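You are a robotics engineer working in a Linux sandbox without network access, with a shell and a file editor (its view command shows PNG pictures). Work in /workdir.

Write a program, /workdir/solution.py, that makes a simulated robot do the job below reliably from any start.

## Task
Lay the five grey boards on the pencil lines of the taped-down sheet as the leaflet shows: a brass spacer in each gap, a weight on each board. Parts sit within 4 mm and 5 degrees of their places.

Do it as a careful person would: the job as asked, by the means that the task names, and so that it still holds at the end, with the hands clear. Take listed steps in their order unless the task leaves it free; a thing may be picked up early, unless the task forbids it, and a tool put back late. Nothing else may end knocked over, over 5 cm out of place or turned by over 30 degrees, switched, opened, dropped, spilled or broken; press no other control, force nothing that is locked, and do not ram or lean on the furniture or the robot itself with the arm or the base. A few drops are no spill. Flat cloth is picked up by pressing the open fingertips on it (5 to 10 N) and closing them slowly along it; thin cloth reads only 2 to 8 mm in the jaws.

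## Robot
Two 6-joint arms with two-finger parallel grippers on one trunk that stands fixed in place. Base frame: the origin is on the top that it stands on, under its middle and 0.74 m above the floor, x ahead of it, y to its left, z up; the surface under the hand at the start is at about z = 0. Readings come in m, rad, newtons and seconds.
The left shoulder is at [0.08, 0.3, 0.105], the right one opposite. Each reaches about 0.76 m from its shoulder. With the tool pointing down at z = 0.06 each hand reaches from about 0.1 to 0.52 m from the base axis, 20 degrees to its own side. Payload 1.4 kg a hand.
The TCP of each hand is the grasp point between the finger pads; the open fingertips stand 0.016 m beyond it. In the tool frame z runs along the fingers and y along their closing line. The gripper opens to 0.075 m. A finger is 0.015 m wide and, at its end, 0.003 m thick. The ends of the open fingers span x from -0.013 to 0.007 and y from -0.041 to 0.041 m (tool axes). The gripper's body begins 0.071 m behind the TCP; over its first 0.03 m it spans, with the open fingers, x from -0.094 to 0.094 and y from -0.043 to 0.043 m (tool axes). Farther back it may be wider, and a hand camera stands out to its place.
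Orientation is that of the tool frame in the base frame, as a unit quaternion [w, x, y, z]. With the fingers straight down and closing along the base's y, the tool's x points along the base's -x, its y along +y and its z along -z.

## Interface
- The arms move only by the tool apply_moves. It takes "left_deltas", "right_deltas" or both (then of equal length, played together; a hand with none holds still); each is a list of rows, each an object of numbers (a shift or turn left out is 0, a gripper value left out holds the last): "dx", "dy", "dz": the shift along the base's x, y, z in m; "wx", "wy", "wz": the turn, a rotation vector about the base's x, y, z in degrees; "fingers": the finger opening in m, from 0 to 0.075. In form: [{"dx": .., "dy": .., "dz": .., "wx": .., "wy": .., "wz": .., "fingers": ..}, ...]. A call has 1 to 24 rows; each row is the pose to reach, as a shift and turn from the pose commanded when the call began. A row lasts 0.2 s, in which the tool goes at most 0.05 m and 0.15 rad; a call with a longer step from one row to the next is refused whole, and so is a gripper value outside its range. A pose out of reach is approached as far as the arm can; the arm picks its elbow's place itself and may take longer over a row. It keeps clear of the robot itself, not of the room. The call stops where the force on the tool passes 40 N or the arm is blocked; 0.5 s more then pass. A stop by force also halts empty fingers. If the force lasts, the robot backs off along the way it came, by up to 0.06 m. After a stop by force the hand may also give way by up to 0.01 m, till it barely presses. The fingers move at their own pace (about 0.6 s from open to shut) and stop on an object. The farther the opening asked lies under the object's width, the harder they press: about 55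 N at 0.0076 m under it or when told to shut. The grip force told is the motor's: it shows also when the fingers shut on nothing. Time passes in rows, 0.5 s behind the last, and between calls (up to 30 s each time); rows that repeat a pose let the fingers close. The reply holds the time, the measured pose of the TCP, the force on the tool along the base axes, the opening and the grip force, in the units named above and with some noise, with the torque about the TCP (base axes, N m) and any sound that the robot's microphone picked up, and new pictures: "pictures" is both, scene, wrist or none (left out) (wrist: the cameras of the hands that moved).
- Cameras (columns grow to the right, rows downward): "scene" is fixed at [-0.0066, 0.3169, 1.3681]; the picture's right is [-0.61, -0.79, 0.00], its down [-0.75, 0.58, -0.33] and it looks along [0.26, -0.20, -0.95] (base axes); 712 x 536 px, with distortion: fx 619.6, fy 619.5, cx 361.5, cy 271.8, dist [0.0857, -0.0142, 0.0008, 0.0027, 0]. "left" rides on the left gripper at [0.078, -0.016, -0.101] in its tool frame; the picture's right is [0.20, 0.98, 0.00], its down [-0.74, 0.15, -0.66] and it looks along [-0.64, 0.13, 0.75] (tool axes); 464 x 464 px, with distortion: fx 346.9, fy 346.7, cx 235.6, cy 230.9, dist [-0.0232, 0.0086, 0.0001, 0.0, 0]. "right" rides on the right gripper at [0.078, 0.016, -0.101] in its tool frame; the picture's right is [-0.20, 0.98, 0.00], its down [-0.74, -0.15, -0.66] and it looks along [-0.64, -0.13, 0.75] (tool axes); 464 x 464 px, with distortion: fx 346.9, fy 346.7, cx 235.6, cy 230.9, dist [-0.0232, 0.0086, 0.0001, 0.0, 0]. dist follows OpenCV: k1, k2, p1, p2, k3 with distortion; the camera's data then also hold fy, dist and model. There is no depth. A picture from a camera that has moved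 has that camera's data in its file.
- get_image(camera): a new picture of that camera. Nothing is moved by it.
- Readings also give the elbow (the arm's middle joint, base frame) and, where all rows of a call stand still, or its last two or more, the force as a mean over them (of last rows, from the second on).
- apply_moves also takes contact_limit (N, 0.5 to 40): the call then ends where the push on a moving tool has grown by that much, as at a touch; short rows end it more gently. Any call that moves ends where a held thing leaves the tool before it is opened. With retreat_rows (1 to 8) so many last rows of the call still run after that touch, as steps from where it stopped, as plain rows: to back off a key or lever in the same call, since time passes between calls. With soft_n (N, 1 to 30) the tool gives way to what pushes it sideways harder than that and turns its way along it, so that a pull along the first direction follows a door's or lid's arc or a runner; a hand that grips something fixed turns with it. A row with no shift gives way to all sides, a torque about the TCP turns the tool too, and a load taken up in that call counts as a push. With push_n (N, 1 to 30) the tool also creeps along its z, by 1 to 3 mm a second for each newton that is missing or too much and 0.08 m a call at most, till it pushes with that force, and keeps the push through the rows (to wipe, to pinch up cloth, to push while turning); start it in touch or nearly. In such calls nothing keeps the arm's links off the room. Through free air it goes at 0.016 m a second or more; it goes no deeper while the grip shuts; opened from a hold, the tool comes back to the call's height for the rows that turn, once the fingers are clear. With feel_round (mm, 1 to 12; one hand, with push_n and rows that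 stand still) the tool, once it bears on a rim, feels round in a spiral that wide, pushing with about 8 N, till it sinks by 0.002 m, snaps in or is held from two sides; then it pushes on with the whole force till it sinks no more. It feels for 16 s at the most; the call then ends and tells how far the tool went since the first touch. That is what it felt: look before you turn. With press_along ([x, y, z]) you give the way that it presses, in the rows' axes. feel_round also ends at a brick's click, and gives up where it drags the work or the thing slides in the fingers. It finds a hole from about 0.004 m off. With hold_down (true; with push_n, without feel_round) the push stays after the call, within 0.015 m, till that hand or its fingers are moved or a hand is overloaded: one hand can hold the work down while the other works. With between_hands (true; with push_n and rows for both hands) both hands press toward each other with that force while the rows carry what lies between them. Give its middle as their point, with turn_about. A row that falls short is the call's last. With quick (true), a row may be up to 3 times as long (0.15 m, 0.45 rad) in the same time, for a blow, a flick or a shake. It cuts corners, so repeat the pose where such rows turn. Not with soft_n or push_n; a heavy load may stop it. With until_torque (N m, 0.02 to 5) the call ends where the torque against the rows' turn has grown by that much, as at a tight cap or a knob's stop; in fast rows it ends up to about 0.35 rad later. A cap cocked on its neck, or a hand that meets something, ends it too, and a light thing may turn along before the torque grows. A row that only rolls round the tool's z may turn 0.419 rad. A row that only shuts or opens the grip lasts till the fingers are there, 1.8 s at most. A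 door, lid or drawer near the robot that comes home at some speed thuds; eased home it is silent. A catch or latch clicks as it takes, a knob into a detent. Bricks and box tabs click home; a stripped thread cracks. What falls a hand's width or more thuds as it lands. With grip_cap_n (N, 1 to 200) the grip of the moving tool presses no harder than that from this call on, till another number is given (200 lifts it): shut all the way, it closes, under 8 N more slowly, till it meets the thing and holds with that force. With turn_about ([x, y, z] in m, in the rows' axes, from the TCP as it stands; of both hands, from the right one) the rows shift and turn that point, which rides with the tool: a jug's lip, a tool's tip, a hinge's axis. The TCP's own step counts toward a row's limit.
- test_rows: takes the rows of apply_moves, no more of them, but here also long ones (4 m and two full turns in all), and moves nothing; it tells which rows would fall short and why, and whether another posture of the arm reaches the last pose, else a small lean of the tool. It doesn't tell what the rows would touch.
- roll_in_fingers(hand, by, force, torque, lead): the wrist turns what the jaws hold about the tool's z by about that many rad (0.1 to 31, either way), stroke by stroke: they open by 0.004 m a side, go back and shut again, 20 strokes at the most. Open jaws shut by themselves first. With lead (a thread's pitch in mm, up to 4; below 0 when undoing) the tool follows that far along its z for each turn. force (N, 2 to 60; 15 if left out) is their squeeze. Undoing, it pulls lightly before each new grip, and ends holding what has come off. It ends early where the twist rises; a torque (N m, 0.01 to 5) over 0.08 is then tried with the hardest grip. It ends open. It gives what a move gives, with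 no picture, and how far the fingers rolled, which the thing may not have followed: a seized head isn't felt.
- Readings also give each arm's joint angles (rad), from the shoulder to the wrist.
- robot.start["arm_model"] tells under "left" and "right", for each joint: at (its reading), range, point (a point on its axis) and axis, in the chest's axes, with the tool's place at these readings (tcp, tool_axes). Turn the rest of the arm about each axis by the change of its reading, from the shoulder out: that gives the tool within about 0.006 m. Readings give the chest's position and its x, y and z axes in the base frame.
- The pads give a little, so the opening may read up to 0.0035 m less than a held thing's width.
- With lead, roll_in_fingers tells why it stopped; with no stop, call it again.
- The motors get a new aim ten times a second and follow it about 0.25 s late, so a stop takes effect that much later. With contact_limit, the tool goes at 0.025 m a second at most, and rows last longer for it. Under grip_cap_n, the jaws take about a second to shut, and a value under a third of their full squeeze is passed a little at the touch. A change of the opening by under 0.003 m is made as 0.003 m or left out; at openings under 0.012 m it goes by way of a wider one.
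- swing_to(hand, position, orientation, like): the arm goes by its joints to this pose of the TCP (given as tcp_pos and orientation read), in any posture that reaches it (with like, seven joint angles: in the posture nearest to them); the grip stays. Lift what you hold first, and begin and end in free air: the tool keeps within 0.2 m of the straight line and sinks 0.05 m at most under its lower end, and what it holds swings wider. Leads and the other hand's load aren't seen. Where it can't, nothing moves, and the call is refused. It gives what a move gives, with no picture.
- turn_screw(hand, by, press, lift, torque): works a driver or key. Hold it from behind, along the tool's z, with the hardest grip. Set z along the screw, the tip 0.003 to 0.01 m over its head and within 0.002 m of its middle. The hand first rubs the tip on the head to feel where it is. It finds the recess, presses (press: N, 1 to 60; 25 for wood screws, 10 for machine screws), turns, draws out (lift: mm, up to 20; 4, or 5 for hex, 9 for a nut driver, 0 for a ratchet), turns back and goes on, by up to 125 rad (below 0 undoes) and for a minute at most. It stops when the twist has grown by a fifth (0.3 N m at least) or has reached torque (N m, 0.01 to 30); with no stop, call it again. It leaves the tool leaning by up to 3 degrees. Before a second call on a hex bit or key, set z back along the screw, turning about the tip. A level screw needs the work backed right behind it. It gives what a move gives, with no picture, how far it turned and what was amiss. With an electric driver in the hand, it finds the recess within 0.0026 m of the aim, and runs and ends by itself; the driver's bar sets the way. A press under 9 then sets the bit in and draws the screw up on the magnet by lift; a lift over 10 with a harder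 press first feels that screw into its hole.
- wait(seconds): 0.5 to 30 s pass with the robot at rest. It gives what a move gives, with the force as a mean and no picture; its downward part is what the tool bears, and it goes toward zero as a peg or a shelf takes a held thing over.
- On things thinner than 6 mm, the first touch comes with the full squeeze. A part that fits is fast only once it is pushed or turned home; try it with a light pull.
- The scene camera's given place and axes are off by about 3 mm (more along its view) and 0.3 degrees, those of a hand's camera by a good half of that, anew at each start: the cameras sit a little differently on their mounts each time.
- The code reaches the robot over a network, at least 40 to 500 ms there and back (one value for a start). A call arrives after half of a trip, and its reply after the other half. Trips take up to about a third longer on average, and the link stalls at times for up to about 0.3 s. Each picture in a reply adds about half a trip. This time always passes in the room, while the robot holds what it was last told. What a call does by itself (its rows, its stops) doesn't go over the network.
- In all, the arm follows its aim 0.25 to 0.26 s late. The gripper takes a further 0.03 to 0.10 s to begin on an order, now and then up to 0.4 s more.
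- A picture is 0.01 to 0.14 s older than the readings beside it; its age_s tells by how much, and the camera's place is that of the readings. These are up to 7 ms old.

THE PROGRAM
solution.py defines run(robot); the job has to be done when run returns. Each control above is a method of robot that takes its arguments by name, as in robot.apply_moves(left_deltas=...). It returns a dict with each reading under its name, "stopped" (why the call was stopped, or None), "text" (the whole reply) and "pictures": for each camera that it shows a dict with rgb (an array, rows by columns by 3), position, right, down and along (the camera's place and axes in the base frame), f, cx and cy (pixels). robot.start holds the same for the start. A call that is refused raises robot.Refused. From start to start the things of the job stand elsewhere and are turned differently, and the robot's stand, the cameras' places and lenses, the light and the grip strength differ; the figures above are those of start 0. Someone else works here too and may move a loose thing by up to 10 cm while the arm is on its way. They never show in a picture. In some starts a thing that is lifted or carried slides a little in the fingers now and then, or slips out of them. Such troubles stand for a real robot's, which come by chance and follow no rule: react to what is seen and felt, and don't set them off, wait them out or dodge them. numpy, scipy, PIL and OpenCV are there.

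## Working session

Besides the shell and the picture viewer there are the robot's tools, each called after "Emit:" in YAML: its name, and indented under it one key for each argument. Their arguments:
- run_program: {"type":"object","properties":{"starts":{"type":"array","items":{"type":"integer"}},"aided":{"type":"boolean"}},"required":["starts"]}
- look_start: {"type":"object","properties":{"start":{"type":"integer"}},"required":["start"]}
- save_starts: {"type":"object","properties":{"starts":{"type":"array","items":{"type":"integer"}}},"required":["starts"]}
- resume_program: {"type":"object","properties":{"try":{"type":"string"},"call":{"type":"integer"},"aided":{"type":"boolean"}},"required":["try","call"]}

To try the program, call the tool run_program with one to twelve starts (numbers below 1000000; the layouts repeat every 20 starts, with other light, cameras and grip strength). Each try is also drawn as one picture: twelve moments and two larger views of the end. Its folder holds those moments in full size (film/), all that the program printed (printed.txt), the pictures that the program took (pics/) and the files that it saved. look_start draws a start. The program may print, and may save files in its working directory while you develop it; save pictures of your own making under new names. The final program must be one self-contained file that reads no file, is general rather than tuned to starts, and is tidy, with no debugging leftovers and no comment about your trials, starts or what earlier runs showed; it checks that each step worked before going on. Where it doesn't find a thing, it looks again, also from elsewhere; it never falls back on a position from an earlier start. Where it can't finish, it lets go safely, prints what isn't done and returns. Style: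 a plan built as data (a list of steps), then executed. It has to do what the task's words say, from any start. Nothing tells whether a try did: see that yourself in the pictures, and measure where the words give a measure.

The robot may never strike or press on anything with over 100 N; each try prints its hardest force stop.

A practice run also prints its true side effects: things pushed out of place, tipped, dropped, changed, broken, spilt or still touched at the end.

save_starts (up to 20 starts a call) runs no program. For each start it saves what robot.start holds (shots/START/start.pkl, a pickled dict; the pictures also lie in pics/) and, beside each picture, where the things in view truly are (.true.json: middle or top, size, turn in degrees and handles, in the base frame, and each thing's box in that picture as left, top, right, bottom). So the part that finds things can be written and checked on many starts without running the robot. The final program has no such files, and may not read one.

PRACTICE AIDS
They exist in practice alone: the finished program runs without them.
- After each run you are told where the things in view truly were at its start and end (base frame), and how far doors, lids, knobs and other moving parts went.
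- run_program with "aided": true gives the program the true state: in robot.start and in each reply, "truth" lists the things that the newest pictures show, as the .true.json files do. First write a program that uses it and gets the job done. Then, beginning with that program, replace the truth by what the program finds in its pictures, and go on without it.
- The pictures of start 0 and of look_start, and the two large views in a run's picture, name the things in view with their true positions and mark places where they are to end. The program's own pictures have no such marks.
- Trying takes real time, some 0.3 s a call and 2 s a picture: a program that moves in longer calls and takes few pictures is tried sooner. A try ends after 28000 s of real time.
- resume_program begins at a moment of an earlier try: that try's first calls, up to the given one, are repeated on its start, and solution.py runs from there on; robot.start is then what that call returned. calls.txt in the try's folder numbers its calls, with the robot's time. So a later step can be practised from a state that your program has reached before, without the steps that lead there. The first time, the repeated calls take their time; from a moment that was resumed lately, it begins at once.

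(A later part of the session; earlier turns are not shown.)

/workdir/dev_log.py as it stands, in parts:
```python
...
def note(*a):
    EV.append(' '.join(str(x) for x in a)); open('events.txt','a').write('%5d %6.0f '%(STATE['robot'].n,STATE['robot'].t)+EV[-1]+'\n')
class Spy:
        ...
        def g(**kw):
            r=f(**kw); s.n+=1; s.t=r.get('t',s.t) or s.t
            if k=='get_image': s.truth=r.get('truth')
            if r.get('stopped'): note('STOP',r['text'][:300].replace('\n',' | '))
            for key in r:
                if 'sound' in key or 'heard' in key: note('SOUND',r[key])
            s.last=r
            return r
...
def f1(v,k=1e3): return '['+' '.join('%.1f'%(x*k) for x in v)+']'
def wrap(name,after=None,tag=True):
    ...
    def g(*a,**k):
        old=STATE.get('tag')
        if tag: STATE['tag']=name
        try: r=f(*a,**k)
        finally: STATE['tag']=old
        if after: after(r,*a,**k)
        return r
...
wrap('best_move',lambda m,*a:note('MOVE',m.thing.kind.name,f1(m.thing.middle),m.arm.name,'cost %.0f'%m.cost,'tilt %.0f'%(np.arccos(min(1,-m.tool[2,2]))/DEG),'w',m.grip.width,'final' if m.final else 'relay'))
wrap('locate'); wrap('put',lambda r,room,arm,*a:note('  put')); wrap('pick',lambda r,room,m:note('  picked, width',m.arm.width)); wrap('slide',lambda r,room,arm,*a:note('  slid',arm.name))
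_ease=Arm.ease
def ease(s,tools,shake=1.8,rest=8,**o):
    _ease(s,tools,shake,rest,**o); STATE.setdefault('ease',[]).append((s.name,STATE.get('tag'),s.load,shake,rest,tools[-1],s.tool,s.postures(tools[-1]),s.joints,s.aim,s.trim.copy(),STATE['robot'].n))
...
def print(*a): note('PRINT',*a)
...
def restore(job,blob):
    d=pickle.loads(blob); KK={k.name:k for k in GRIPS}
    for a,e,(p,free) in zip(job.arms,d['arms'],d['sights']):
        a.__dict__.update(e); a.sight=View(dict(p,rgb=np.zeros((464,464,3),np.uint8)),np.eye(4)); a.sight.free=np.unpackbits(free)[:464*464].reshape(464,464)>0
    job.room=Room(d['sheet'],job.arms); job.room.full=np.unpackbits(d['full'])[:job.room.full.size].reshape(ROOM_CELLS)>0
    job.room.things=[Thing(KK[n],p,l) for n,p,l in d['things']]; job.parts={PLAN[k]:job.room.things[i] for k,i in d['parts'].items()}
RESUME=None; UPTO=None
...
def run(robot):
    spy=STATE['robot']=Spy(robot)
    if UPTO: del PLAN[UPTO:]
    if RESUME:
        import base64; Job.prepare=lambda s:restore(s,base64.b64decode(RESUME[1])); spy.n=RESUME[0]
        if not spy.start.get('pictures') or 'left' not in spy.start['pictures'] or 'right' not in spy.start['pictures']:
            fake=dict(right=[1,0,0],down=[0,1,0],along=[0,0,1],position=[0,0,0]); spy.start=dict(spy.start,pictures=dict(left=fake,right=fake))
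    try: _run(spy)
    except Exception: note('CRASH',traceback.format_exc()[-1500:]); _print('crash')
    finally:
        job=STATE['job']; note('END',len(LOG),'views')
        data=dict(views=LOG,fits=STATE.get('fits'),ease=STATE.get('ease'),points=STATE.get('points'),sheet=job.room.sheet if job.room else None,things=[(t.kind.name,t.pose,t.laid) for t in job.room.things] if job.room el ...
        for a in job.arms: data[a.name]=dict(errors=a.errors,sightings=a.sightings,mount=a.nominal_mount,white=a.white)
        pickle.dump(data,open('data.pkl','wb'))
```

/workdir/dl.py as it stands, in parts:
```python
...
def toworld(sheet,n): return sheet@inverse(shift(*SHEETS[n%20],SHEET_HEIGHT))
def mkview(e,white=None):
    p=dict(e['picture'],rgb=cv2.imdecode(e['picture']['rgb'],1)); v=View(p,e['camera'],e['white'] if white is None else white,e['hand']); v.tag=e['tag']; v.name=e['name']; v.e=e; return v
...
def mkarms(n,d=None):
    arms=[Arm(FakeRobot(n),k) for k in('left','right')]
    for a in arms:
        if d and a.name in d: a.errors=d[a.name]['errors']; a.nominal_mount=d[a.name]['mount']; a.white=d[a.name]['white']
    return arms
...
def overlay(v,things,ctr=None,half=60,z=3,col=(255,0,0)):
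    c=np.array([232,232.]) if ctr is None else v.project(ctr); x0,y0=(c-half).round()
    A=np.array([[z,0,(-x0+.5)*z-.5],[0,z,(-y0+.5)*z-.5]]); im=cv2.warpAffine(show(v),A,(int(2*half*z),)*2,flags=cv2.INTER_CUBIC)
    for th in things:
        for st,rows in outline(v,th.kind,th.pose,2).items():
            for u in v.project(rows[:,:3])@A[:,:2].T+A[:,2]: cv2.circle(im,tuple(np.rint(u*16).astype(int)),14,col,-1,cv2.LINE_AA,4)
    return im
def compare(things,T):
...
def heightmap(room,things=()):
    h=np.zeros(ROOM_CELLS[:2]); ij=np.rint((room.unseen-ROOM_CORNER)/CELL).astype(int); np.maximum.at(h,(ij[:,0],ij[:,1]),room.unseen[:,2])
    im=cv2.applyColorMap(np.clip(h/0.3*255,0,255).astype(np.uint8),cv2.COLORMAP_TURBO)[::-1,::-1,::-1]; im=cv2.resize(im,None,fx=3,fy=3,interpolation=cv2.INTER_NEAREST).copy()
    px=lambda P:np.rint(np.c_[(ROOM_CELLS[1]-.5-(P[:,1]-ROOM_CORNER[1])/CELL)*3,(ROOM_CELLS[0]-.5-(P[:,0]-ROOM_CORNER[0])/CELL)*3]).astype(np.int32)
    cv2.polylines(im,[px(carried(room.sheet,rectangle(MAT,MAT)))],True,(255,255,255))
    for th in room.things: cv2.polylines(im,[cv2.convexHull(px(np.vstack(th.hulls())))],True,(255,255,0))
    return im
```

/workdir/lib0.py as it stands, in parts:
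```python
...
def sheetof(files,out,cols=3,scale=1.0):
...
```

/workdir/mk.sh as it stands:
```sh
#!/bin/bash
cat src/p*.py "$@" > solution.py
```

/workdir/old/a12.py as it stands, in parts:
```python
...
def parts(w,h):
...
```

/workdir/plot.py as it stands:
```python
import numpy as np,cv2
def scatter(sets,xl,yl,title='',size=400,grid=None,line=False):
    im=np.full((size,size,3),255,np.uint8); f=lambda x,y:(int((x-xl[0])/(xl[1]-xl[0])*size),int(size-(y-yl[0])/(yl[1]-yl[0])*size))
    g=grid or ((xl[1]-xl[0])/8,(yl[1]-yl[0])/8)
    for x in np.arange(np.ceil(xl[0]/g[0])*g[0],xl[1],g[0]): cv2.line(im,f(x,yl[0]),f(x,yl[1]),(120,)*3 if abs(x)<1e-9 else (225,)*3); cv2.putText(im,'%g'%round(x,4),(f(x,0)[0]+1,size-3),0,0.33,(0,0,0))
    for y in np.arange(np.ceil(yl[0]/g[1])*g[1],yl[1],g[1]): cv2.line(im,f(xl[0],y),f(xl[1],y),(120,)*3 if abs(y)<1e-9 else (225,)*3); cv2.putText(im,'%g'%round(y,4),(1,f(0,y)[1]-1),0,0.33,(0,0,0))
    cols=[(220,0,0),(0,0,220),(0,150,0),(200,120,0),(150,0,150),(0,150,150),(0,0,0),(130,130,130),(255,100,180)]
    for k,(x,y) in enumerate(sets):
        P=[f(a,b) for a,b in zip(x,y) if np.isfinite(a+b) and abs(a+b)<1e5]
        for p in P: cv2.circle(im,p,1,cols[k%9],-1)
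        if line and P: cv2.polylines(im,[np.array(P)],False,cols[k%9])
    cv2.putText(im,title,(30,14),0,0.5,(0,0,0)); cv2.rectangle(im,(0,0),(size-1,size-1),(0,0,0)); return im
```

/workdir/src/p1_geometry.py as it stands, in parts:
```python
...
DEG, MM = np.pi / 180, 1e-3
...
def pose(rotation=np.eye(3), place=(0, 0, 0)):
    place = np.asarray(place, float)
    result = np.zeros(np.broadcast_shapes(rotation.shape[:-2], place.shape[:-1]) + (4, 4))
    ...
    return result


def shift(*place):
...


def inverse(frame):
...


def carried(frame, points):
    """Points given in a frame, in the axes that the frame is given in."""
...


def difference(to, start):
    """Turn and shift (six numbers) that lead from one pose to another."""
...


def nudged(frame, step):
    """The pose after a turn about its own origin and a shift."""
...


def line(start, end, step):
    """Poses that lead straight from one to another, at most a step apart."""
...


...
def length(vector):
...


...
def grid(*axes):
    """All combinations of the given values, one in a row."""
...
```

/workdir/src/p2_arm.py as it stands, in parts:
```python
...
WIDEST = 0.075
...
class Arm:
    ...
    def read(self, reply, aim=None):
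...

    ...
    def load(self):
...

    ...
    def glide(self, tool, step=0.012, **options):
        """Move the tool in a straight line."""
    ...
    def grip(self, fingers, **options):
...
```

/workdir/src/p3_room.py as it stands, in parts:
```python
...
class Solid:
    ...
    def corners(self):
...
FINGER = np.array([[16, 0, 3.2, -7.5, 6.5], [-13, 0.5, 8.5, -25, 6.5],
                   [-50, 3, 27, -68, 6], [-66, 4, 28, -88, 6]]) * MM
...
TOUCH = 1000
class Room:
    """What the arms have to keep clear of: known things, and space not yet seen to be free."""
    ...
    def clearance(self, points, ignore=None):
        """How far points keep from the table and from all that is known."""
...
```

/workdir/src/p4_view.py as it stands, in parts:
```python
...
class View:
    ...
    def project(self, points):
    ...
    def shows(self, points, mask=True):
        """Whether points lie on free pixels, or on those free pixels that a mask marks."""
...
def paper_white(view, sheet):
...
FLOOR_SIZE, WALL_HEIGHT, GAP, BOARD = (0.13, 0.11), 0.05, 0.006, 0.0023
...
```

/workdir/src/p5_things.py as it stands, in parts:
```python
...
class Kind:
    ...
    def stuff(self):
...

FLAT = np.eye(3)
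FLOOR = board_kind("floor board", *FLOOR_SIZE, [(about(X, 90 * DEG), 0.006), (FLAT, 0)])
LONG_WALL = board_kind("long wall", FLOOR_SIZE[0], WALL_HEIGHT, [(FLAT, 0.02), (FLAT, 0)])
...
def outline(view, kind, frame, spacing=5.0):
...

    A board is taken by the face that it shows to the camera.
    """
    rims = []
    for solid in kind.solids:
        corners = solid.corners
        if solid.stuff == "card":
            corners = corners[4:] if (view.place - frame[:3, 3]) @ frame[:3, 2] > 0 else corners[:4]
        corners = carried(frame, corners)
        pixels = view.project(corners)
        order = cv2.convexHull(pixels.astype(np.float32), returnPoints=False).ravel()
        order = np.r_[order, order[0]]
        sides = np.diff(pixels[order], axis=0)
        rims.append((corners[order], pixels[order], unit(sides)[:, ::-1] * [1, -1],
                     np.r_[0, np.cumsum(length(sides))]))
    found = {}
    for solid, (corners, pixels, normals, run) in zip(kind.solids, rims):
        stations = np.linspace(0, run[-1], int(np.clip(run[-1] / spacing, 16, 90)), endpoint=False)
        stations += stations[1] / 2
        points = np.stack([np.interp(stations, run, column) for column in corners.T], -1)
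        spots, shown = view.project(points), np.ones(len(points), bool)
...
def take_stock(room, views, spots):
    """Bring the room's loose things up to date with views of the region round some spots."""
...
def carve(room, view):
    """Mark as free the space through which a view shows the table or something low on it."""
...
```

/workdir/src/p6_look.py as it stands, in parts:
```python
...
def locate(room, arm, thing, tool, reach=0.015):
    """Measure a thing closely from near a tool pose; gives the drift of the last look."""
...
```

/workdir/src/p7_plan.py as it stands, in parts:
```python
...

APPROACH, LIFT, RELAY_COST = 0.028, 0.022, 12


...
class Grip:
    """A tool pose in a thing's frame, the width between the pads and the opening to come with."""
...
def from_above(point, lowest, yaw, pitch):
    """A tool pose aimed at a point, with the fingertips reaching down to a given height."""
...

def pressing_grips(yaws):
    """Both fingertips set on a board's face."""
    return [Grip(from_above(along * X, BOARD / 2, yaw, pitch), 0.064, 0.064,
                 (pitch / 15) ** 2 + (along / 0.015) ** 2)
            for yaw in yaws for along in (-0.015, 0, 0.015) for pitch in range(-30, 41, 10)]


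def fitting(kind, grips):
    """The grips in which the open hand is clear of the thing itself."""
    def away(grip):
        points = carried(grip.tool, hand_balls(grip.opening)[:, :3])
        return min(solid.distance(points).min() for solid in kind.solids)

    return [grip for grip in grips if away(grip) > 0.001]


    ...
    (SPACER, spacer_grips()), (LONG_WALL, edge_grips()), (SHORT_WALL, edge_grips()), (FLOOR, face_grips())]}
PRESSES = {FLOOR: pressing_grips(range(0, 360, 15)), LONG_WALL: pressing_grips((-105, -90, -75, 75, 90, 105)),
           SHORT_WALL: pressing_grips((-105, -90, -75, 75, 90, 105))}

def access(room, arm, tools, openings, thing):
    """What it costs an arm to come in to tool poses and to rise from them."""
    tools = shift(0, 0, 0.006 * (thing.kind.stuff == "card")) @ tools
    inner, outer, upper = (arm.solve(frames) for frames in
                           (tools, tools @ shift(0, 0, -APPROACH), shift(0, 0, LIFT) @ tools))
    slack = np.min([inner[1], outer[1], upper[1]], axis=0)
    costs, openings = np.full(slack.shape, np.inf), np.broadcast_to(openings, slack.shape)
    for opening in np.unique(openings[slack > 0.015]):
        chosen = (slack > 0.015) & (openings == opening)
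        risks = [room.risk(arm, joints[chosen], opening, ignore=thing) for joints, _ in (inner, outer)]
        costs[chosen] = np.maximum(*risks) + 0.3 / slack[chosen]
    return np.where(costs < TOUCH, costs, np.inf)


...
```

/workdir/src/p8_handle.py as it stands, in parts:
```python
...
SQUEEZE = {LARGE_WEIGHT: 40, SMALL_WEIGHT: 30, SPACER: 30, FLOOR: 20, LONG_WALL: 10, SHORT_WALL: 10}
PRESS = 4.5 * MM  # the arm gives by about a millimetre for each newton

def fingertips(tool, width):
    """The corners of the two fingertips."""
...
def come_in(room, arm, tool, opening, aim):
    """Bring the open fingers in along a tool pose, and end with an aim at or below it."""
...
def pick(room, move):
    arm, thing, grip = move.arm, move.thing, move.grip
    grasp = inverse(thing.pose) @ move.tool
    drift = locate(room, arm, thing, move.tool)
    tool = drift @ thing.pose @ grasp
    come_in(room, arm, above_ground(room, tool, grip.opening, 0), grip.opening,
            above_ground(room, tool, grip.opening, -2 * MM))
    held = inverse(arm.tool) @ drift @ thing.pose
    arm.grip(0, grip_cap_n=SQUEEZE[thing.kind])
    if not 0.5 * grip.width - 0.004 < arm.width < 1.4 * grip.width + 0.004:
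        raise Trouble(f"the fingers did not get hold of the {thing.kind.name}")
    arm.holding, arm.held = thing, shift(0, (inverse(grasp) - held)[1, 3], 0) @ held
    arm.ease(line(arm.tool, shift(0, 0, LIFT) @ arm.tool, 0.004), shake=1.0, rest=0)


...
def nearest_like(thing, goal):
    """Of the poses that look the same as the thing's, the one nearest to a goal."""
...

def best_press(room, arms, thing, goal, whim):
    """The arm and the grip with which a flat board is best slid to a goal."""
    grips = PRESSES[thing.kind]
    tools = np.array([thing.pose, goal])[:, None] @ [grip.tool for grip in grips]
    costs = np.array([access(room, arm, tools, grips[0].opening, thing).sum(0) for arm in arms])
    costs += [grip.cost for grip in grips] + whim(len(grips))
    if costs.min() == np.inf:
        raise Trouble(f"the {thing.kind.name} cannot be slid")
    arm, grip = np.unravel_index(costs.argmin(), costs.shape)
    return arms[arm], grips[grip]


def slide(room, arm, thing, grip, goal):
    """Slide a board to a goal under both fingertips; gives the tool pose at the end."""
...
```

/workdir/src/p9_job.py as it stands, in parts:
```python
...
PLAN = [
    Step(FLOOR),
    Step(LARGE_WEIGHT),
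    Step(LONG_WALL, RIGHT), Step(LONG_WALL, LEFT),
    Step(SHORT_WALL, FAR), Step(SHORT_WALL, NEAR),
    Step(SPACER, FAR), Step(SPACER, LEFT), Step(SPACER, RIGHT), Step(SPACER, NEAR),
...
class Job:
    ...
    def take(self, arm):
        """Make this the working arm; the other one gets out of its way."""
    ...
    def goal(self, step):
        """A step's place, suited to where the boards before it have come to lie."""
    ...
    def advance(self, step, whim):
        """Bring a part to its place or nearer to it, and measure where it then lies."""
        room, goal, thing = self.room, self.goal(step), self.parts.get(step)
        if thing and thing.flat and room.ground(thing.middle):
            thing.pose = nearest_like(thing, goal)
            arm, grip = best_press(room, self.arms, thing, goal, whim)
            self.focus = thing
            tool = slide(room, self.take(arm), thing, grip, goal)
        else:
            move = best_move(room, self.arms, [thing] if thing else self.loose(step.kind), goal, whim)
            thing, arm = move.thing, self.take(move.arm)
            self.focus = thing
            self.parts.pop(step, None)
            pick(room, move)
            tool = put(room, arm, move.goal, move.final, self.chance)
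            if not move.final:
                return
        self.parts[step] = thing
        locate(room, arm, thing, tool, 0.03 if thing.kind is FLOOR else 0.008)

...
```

View /workdir/v/a.png

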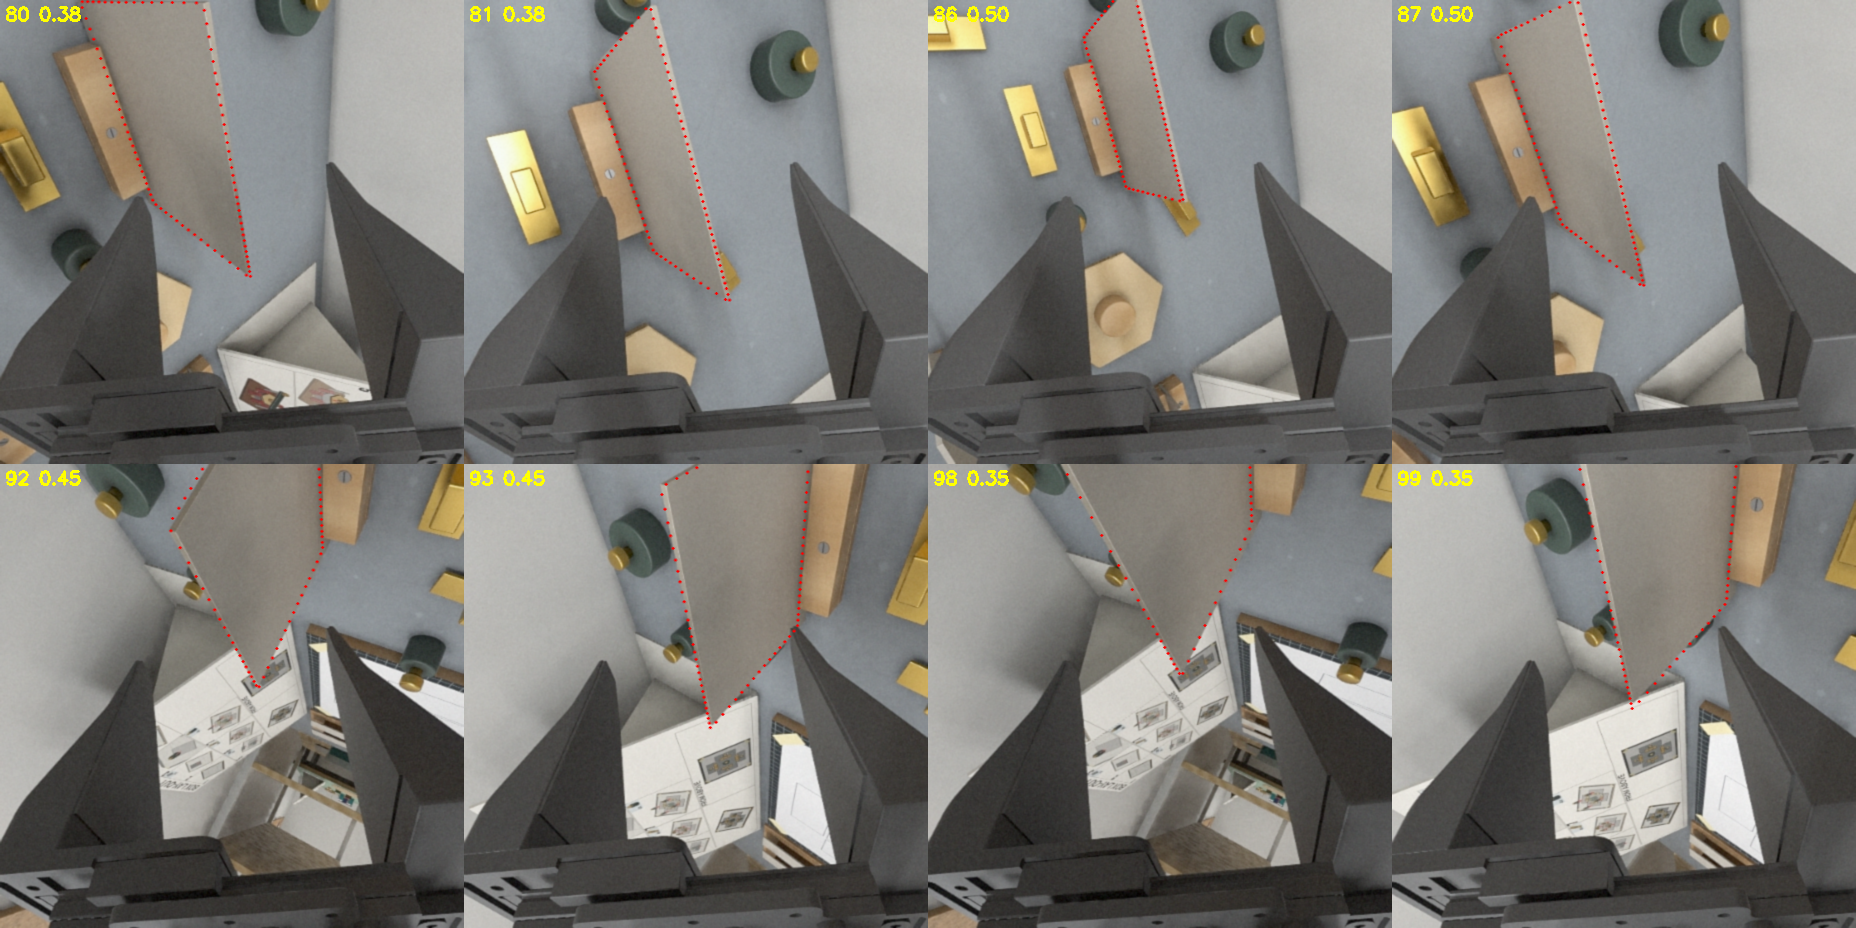

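```bash
cd /workdir && python3 - <<'E'
import re
def sub(f,a,b,cnt=1):
    s=open(f).read(); assert a in s,(f,a); open(f,'w').write(s.replace(a,b,cnt))
sub('src/p5_things.py','''        corners = carried(frame, corners)
        pixels = view.project(corners)
        order''','''        corners = carried(frame, corners)
        if kind is FLOOR and abs(frame[2, 2]) < 0.3:
            corners[:, 2] = np.maximum(corners[:, 2], HOLDER_HEIGHT)
        pixels = view.project(corners)
        order''')
sub('src/p5_things.py','FLAT = np.eye(3)\n','FLAT, HOLDER_HEIGHT = np.eye(3), 0.02\n')
s=open('src/p7_plan.py').read()
a=s.index('def pressing_grips'); b=s.index('def fitting')
s=s[:a]+'''def pushing_grips(kind, outward):
    """Both fingertips on the ground, touching the edge of a flat board that faces some way."""
    size, grips = np.array(kind.solids[0].size), []
    half, span = np.abs([outward, np.cross(outward, Z)]) @ size * [0.5, 1]
    rise = np.linspace(0, 0.3, 30)[:, None]
    sides = np.vstack([FINGER[0, [i, 1, 0]] * (1 - rise) + FINGER[1, [i, 1, 0]] * rise for i in (3, 4)])
    for flip, pitch in grid((0, 180), range(-30, 41, 10)):
        tool = from_above(0 * X, -BOARD / 2, np.arctan2(outward[1], outward[0]) / DEG + flip, pitch)
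        points = carried(tool, sides)
        lead = (points[points[:, 2] < BOARD / 2] @ outward).min()
        opening = min(span - 0.014, WIDEST)
        grips.append(Grip(shift((half - lead) * outward) @ tool, opening, opening, (pitch / 15) ** 2))
    return grips


'''+s[b:]
a=s.index('PRESSES = {'); b=s.index('def access')
s=s[:a]+'\n\n'+s[b:]
open('src/p7_plan.py','w').write(s)
s=open('src/p8_handle.py').read()
a=s.index('def best_press')
s=s[:a]+'''def best_push(room, arms, thing, goal, whim):
    """The arm, the grip and the pose to push a flat board to, on its way to a goal.

    A board that has little way to go but is askew is pushed past its goal, to be pushed back.
    """
    off = difference(inverse(goal) @ thing.pose, np.eye(4))
    runway, pushes = abs(off[2]) * 0.2, []
    for outward in (X, Y, -X, -Y):
        way = max(off[3:] @ outward, (runway + off[3:] @ outward) / 2)
        aside = off[3:] * np.abs(np.cross(outward, Z))
        aside *= max(1 - 0.5 * max(way, 0) / (length(aside) + 1e-9), 0)
        end = goal @ shift((off[3:] @ outward - way) * outward + aside)
        grips = pushing_grips(thing.kind, outward)
        tools = np.array([thing.pose @ shift(RUN_UP * outward), end])[:, None] @ [g.tool for g in grips]
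        blocked = room.clearance(fingertips(shift(0, 0, MM) @ tools[0], grips[0].opening), thing) < 0.5 * MM
        for arm in arms:
            costs = access(room, arm, tools, grips[0].opening, thing).sum(0) + TOUCH * blocked
            costs += [grip.cost for grip in grips] + whim(len(grips)) - 40 * np.sqrt(max(way, 0) / MM)
            pushes.append((costs.min() + TOUCH * (way < 0.4 * MM), arm, grips[costs.argmin()], outward, end))
    return min(pushes, key=lambda push: push[0])


def push(room, arm, thing, grip, outward, end):
    """Push a flat board by one edge with both fingertips; gives the tool pose at the end."""
    drift = locate(room, arm, thing, thing.pose @ grip.tool)
    start = drift @ thing.pose @ shift(RUN_UP * outward) @ grip.tool
    come_in(room, arm, start, grip.opening, shift(0, 0, -PRESS) @ start)
    target, ahead = drift @ end @ grip.tool, -end[:3, :3] @ outward
    last, aim = shift(0, 0, -PRESS) @ start, shift(-MM * ahead - PRESS * Z) @ target
    for _ in range(6):
        arm.ease(line(last, aim, 0.002), shake=SHAKE, rest=4)
        rest = difference(target, arm.tool) * [0, 0, 1, 1, 1, 0]
        if rest[3:] @ ahead < 0.4 * MM:
            break
        last, aim = aim, nudged(aim, 0.8 * rest)
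    reached = inverse(drift) @ arm.tool
    arm.glide(shift(-0.004 * ahead + 0.003 * Z) @ arm.tool, 0.003)
    arm.glide(arm.tool @ shift(0, 0, -APPROACH), 0.006)
    thing.pose = end
    return reached


'''
s=s.replace("PRESS = 4.5 * MM  # the arm gives by about a millimetre for each newton","PRESS = 2 * MM  # the arm gives by about a millimetre for each newton\nRUN_UP, SHAKE = 0.006, 1.0")
open('src/p8_handle.py','w').write(s)
sub('src/p9_job.py','''            arm, grip = best_press(room, self.arms, thing, goal, whim)
            self.focus = thing
            tool = slide(room, self.take(arm), thing, grip, goal)''','''            cost, arm, *how = best_push(room, self.arms, thing, goal, whim)
            self.focus = thing
            tool = push(room, self.take(arm), thing, *how)''')
sub('dev_log.py',"wrap('slide',lambda r,room,arm,*a:note('  slid',arm.name))","""wrap('push',lambda r,room,arm,thing,grip,out,end:note('  pushed',arm.name,out,'tilt %.0f'%(np.arccos(min(1,-r[2,2]))/DEG),'miss',f1(difference(r,end@grip.tool)[3:]),f1(difference(r,end@grip.tool)[:3],1/DEG)))""")
s=open('dev_log.py').read()
a=s.index("        import base64;"); b=s.index("        if not spy.start.get")
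s=s[:a]+"        import base64,zlib; call,blob=min(RESUME.items(),key=lambda e:abs(e[0]-robot.start['t']))[1]; Job.prepare=lambda s:restore(s,zlib.decompress(base64.b64decode(blob))); spy.n=call\n"+s[b:]
open('dev_log.py','w').write(s)
E
cat > res.py <<'E'
# res.py run:call ... -> dev_r.py
import sys,pickle,zlib,base64
R={}
for a in sys.argv[1:]:
    run,call=a.split(':'); call=int(call); d=pickle.load(open(f'runs/{run}/data.pkl','rb'))
    t=[float(l.split()[1]) for l in open(f'runs/{run}/calls.txt') if l.split() and l.split()[0]==str(call)][0]
    R[t]=(call,base64.b64encode(zlib.compress(d['points'][call])).decode()); print(run,call,t)
open('dev_r.py','w').write(f'\nRESUME={R!r}\n')
E
cat > dev_e8.py <<'E'

def _exp(job,step):
    room=job.room; thing=job.parts[PLAN[0]]; goal=job.goal(PLAN[0]); rows=STATE['rows']=[]
    global SHAKE
    k=0
    for rep in range(2):
      for flip in (0,1):
        for pi in (1,3,5,6):
          for outward in ((Y,-Y) if rep==0 else (X,-X)):
            thing.pose=nearest_like(thing,goal)
            grips=pushing_grips(FLOOR,outward); grip=grips[flip*8+pi]; end=goal@shift(-0.006*outward)
            tools=np.array([thing.pose@shift(RUN_UP*outward),end])@grip.tool
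            c=[access(room,a,tools,grip.opening,thing).sum()+(0 if a is job.arm else 15) for a in job.arms]
            way=(thing.pose[:3,3]-end[:3,3])@outward
            if min(c)>60 or way<0.003: continue
            arm=job.take(job.arms[np.argmin(c)]); SHAKE=(0.0,1.0,1.3)[k%3]; k+=1
            y0=difference(thing.pose,end)
            try:
                r=push(room,arm,thing,grip,outward,end); locate(room,arm,thing,r,0.015)
            except Trouble as t: note('trouble',t); continue
            e=difference(thing.pose,r@inverse(grip.tool)); 
            note('EXP',arm.name,outward,'flip',flip,'pitch',-30+10*pi,'shake',SHAKE,'way %.1f yaw0 %.1f'%(way/MM,y0[2]/DEG),'| beyond tool %.1f lat %.1f dz %.1f yaw %.1f'%(-e[3:]@outward/MM,e[3:]@np.cross(outward,Z)/MM,(r[2,3]-(end@grip.tool)[2,3])/MM,e[2]/DEG),'| beyond goal %.1f'%(-(thing.pose[:3,3]-end[:3,3])@outward/MM))
    return False
Job.lay=_exp
E
python3 res.py 010_start0:153 010_start5:138 010_start1:188; ./mk.sh dev_log.py dev_r.py dev_e8.py; python3 -c "import solution"
```

```text
010_start0 153 343.3
010_start5 138 366.0
010_start1 188 455.4
```

Emit:
resume_program:
  try: "010_start0"
  call: 153
  aided: true

```text
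start 0: the program ran to its end; ended at 854 s after 279 calls; force stops 0; side effects: none; picture: runs/011_start0/film.png
truly, at the start (base frame, m): grey floor board middle [0.515, -0.3, 0.061], turned 0.0 degrees; long wall board middle [0.47, 0.391, 0.021], turned -90.0 degrees; long wall board middle [0.472, 0.3, 0.021], turned -92.0 degrees; short wall board middle [0.316, 0.389, 0.021], turned -95.0 degrees; short wall board middle [0.315, 0.306, 0.021], turned -92.0 degrees; brass spacer middle [0.366, -0.197, 0.019], turned 102.0 degrees; brass spacer middle [0.35, -0.116, 0.012], turned -90.0 degrees; brass spacer middle [0.25, -0.217, 0.016], turned -139.0 degrees; brass spacer middle [0.158, -0.242, 0.012], turned 124.0 degrees; large iron weight middle [0.442, -0.179, 0.022], turned 1.0 degrees; small iron weight middle [0.383, -0.362, 0.022], turned 47.0 degrees; small iron weight middle [0.58, -0.19, 0.022], turned -31.0 degrees; small iron weight middle [0.441, -0.283, 0.022], turned -69.0 degrees; small iron weight middle [0.589, -0.29, 0.022], turned -124.0 degrees; six-sided bottom board middle [0.33, -0.475, 0.059], turned -180.0 degrees; pressing pad middle [0.465, -0.475, 0.015], turned -90.0 degrees
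truly, at the end (base frame, m): grey floor board middle [0.38, 0.058, 0.013], turned -90.0 degrees; long wall board middle [0.47, 0.391, 0.021], turned -90.0 degrees; long wall board middle [0.472, 0.3, 0.021], turned -92.0 degrees; short wall board middle [0.316, 0.389, 0.021], turned -95.0 degrees; short wall board middle [0.315, 0.306, 0.021], turned -92.0 degrees; brass spacer middle [0.366, -0.197, 0.019], turned 102.0 degrees; brass spacer middle [0.35, -0.116, 0.012], turned -90.0 degrees; brass spacer middle [0.25, -0.217, 0.016], turned -139.0 degrees; brass spacer middle [0.158, -0.242, 0.012], turned 124.0 degrees; large iron weight middle [0.442, -0.179, 0.022], turned 1.0 degrees; small iron weight middle [0.383, -0.362, 0.022], turned 47.0 degrees; small iron weight middle [0.58, -0.19, 0.022], turned -31.0 degrees; small iron weight middle [0.441, -0.283, 0.022], turned -69.0 degrees; small iron weight middle [0.589, -0.29, 0.022], turned -124.0 degrees; six-sided bottom board middle [0.33, -0.475, 0.059], turned -180.0 degrees; small wall board middle [0.31, -0.615, 0.029], turned -90.0 degrees
```

```bash
cd /workdir && ls runs | tail -3 && grep -E "EXP|trouble|CRASH|STOP" runs/011_start0/events.txt | cut -c13-220
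```

```text
010_start5
010_start6
011_start0
 EXP left [0. 1. 0.] flip 0 pitch -20 shake 0.0 way 18.1 yaw0 -3.2 | beyond tool 4.1 lat -0.2 dz 0.8 yaw 0.2 | beyond goal 4.0
 EXP left [-0. -1. -0.] flip 0 pitch 0 shake 1.0 way 16.0 yaw0 0.2 | beyond tool 0.4 lat -1.6 dz -0.1 yaw -0.1 | beyond goal 1.1
 EXP right [0. 1. 0.] flip 0 pitch 20 shake 1.3 way 13.1 yaw0 -0.1 | beyond tool -0.3 lat 2.4 dz -0.3 yaw -0.3 | beyond goal -1.0
 EXP left [-0. -1. -0.] flip 0 pitch 20 shake 0.0 way 11.0 yaw0 -0.1 | beyond tool 0.2 lat -2.2 dz -0.5 yaw -0.7 | beyond goal 0.8
 EXP right [0. 1. 0.] flip 0 pitch 30 shake 1.0 way 12.8 yaw0 -0.7 | beyond tool -13.3 lat 2.5 dz 2.0 yaw -0.3 | beyond goal -11.7
 EXP left [0. 1. 0.] flip 1 pitch -20 shake 1.3 way 11.7 yaw0 -0.2 | beyond tool -3.3 lat 1.8 dz 1.3 yaw 2.0 | beyond goal -3.3
 EXP left [0. 1. 0.] flip 1 pitch 0 shake 0.0 way 3.3 yaw0 2.2 | beyond tool -1.0 lat 2.2 dz -0.8 yaw 1.8 | beyond goal -0.4
 EXP right [-0. -1. -0.] flip 1 pitch 0 shake 1.0 way 11.6 yaw0 1.7 | beyond tool -3.2 lat -2.3 dz -0.4 yaw -0.3 | beyond goal -3.3
 EXP left [0. 1. 0.] flip 1 pitch 20 shake 1.3 way 8.7 yaw0 -0.2 | beyond tool -0.5 lat 1.0 dz 1.0 yaw 1.2 | beyond goal -0.7
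 EXP right [-0. -1. -0.] flip 1 pitch 20 shake 0.0 way 11.3 yaw0 1.4 | beyond tool -5.6 lat -1.5 dz 0.7 yaw -0.1 | beyond goal -4.1
 EXP left [0. 1. 0.] flip 1 pitch 30 shake 1.0 way 7.9 yaw0 0.0 | beyond tool 0.5 lat 0.7 dz 1.3 yaw 0.3 | beyond goal 0.3
 EXP right [-0. -1. -0.] flip 1 pitch 30 shake 1.3 way 12.3 yaw0 0.4 | beyond tool -9.2 lat -0.4 dz 1.5 yaw 0.2 | beyond goal -9.5
 EXP right [-1. -0. -0.] flip 0 pitch -20 shake 0.0 way 4.8 yaw0 -0.1 | beyond tool -0.8 lat -1.9 dz 1.6 yaw 0.2 | beyond goal 0.1
 EXP left [1. 0. 0.] flip 0 pitch 20 shake 1.0 way 12.1 yaw0 0.0 | beyond tool 1.6 lat 2.1 dz -1.3 yaw -0.3 | beyond goal 1.3
 EXP left [-1. -0. -0.] flip 1 pitch -20 shake 1.3 way 13.3 yaw0 -0.2 | beyond tool -10.1 lat -1.5 dz 2.0 yaw -0.3 | beyond goal -9.1
 EXP left [-1. -0. -0.] flip 1 pitch 0 shake 0.0 way 9.1 yaw0 -0.4 | beyond tool -1.5 lat -0.8 dz -0.1 yaw -0.2 | beyond goal -1.1
```

```bash
cd /workdir && python3 - <<'E'
def sub(f,a,b,cnt=1):
    s=open(f).read(); assert a in s,(f,a); open(f,'w').write(s.replace(a,b,cnt))
s=open('src/p7_plan.py').read()
a=s.index('def pushing_grips'); b=s.index('def fitting')
s=s[:a]+'''def pushing_grips(kind, outward):
    """Both fingertips on the ground, touching the edge of a flat board that faces some way.

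    They stand nearly upright, for slanting fingers would ride up on the board.
    """
    half, span = np.abs([outward, np.cross(outward, Z)]) @ kind.solids[0].size * [0.5, 1]
    opening, grips = min(span - 0.014, WIDEST), []
    for flip, pitch in ((0, 0), (0, 7), (0, 14), (0, 20), (180, 0), (180, 4)):
        tool = from_above(0 * X, -BOARD / 2, np.arctan2(outward[1], outward[0]) / DEG + flip, pitch)
        tip = carried(tool, FINGER[0, 0] * Z)
        grips.append(Grip(shift((half + TIP_HALF_WIDTH - tip @ outward) * outward) @ tool,
                          opening, opening, (pitch / 12) ** 2 + flip / 60))
    return grips


'''+s[b:]
s=s.replace("APPROACH, LIFT, RELAY_COST = 0.028, 0.022, 12","APPROACH, LIFT, RELAY_COST = 0.028, 0.022, 12\nTIP_HALF_WIDTH = 7.2 * MM")
open('src/p7_plan.py','w').write(s)
sub('src/p8_handle.py','''        aside = off[3:] * np.abs(np.cross(outward, Z))
        aside *= max(1 - 0.5 * max(way, 0) / (length(aside) + 1e-9), 0)
        end = goal @ shift((off[3:] @ outward - way) * outward + aside)
''','''        end = goal @ shift(off[3:] * [1, 1, 0] - way * outward)
''')
sub('src/p8_handle.py','shake=SHAKE','shake=1.0'); sub('src/p8_handle.py','RUN_UP, SHAKE = 0.006, 1.0','RUN_UP = 0.006')
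E
cat >> dl.py <<'E'
def runtruth(d,upto=10**9):
    out=[]
    for e in d['views'][:upto]:
        for t in e['truth'] or []:
            if not any(o['name']==t['name'] and length(np.array(o['centre'])-t['centre'])<0.004 for o in out): out.append(dict(t))
    return out
E
cat t5.py; python3 -c "
import pickle;d=pickle.load(open('/workdir/runs/010_start0/data.pkl','rb'));print(d['views'][30]['truth'][:2]);print([ (i,e['tag'],e['name'][0]) for i,e in enumerate(d['views'])][20:55])"
```

```text
from dl import *
ims=[]
for run in sys.argv[1:] or RUNS:
    d,V,T=loadrun(run); t0=time.time(); H=[v for v in V if v.name!='scene']
    room=Room(d['sheet'],mkarms(0)); carve(room,V[0])
    take_stock(room,H,grid([-.06,.71],[-.58,.64],[0]))
    print(run,'%.0fs'%(time.time()-t0),len(room.things),compare(room.things,T),flush=True); ims.append(heightmap(room))
sheetof(ims,'v/s.png',4)
[{'name': 'grey floor board', 'centre': [0.515, -0.3, 0.061], 'size': [0.11, 0.13, 0.002], 'yaw': 0.0, 'tilt': 90, 'foot_top_z': [0.006, 0.116]}, {'name': 'long wall board', 'centre': [0.47, 0.391, 0.021], 'size': [0.05, 0.13, 0.002], 'yaw': -90.0, 'tilt': 0, 'foot_top_z': [0.02, 0.023]}]
[(20, 'calibrate', 'r'), (21, 'calibrate', 'r'), (22, None, 's'), (23, 'look_round', 'l'), (24, 'look_round', 'l'), (25, 'look_round', 'l'), (26, 'look_round', 'l'), (27, 'look_round', 'l'), (28, 'look_round', 'l'), (29, 'look_round', 'l'), (30, 'look_round', 'l'), (31, 'look_round', 'l'), (32, 'look_round', 'l'), (33, 'look_round', 'l'), (34, 'look_round', 'l'), (35, 'look_round', 'r'), (36, 'look_round', 'r'), (37, 'look_round', 'r'), (38, 'look_round', 'r'), (39, 'look_round', 'r'), (40, 'look_round', 'r'), (41, 'look_round', 'r'), (42, 'look_round', 'r'), (43, 'look_round', 'r'), (44, 'look_round', 'r'), (45, 'look_round',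 'r'), (46, 'look_round', 'r'), (47, 'look_round', 'r'), (48, 'look_round', 'r'), (49, 'look_round', 'r'), (50, 'look_round', 'r'), (51, 'locate', 'r'), (52, 'locate', 'r'), (53, 'look_round', 'r'), (54, 'look_round', 'r')]
```

```bash
cd /workdir && cat >> dl.py <<'E'
def firstsurvey(run):
    d=pickle.load(open(f'/workdir/runs/{run}/data.pkl','rb')); n=int(run.split('start')[1]); E=d['views']
    i0=max(i for i,e in enumerate(E) if e['tag']=='calibrate')+1; i1=i0+1
    while i1<len(E) and E[i1]['tag']=='look_round': i1+=1
    sc=mkview(E[i0]); sc=mkview(E[i0],paper_white(sc,d['sheet'])); sc.doubt=0.005
    T=runtruth(d,i1); W=toworld(d['sheet'],n)
    for t in T: t['at']=carried(W,t['centre'])
    V=[mkview(e) for e in E[i0+1:i1]]
    for i,v in enumerate(V): v.index=i0+1+i
    return d,sc,V,T
E
cat > t5.py <<'E'
from dl import *
ims=[]
for run in sys.argv[1:]:
    d,sc,H,T=firstsurvey(run); t0=time.time()
    room=Room(d['sheet'],mkarms(0)); carve(room,sc)
    take_stock(room,H,grid([-.06,.71],[-.58,.64],[0]))
    print(run,len(H),'%.0fs'%(time.time()-t0),len(room.things),compare(room.things,T),flush=True); ims.append(heightmap(room))
sheetof(ims,'v/s.png',4)
E
(python3 t5.py 010_start0 010_start1 & python3 t5.py 010_start5 010_start6; wait)
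```

```text
010_start5 26 28s 13 short wall [ 4.8  2.8 -5.3] 2 0; large weight [ 1.8  2.2 -3.5] 0 0; MISS small iron weight [0.114, 0.004, 0.022]
010_start0 28 32s 13 spacer [ 4.7 -1.1 -4.6] 2 0; large weight [ 5.7  3.8 -3.9] 0 0; small weight [ 5.   1.  -3.1] 1 0; small weight [ 4.8  1.2 -3.1] 1 0; MISS small iron weight [0.589, -0.29, 0.022]
010_start6 23 32s 14 large weight [ 4.3  1.3 -3.8] 0 0
010_start1 30 32s 13 MISS grey floor board [0.515, -0.2, 0.061]; MISS long wall board [0.472, 0.41, 0.021]; spacer [ 4.   1.8 -2. ] 0 0; spacer [ 4.3 -1.9 -1.8] 1 0; small weight [ 7.3  3.2 -6.9] 90 0; small weight [ 3.5  4.2 -3.1] 1 0; EXTRA short wall [484. 401.  21.]
```

```bash
cd /workdir && cat > t15.py <<'E'
from dl import *
# crops of a true place in the survey views
ims=[]
for arg in sys.argv[1:]:
    run,x,y,z,half=arg.split(','); d,sc,H,T=firstsurvey(run); p=carried(toworld(d['sheet'],int(run.split('start')[1])),np.array([x,y,z],float)); half=int(half)
    near=sorted([v for v in H if v.shows(p)],key=lambda v:length(v.place-p))[:5]; print(run,[(v.index,round(length(v.place-p),2)) for v in near])
    row=[]
    for v in near:
        im=overlay(v,[],p,half,100/half); c=v.project(p); x0,y0=(c-half).round(); A=np.array([[100/half,0,-x0*100/half],[0,100/half,-y0*100/half]])
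        m=np.dstack([v.stuff['brass'],v.stuff['iron'],v.stuff['card']]).astype(np.uint8)*255; row.append(np.vstack([im,cv2.warpAffine(m,A,im.shape[:2])]))
    while len(row)<5: row.append(np.zeros((400,200,3),np.uint8))
    ims.append(np.hstack(row))
while len(ims)%2: ims.append(ims[0]*0)
cv2.imwrite('v/a.png',cv2.resize(np.vstack([np.hstack(ims[i:i+2]) for i in range(0,len(ims),2)])[...,::-1],None,fx=.75,fy=.75,interpolation=cv2.INTER_AREA))
E
python3 t15.py 010_start5,0.114,0.004,0.022,50 010_start0,0.589,-0.29,0.022,50 010_start1,0.515,-0.2,0.061,125 010_start1,0.472,0.41,0.021,125
```

```text
010_start5 [(44, np.float64(0.25))]
010_start0 [(43, np.float64(0.32)), (46, np.float64(0.47)), (39, np.float64(0.5)), (37, np.float64(0.51)), (35, np.float64(0.52))]
010_start1 [(41, np.float64(0.28)), (37, np.float64(0.47))]
010_start1 [(25, np.float64(0.33)), (30, np.float64(0.33)), (23, np.float64(0.37)), (26, np.float64(0.43)), (39, np.float64(0.62))]
```

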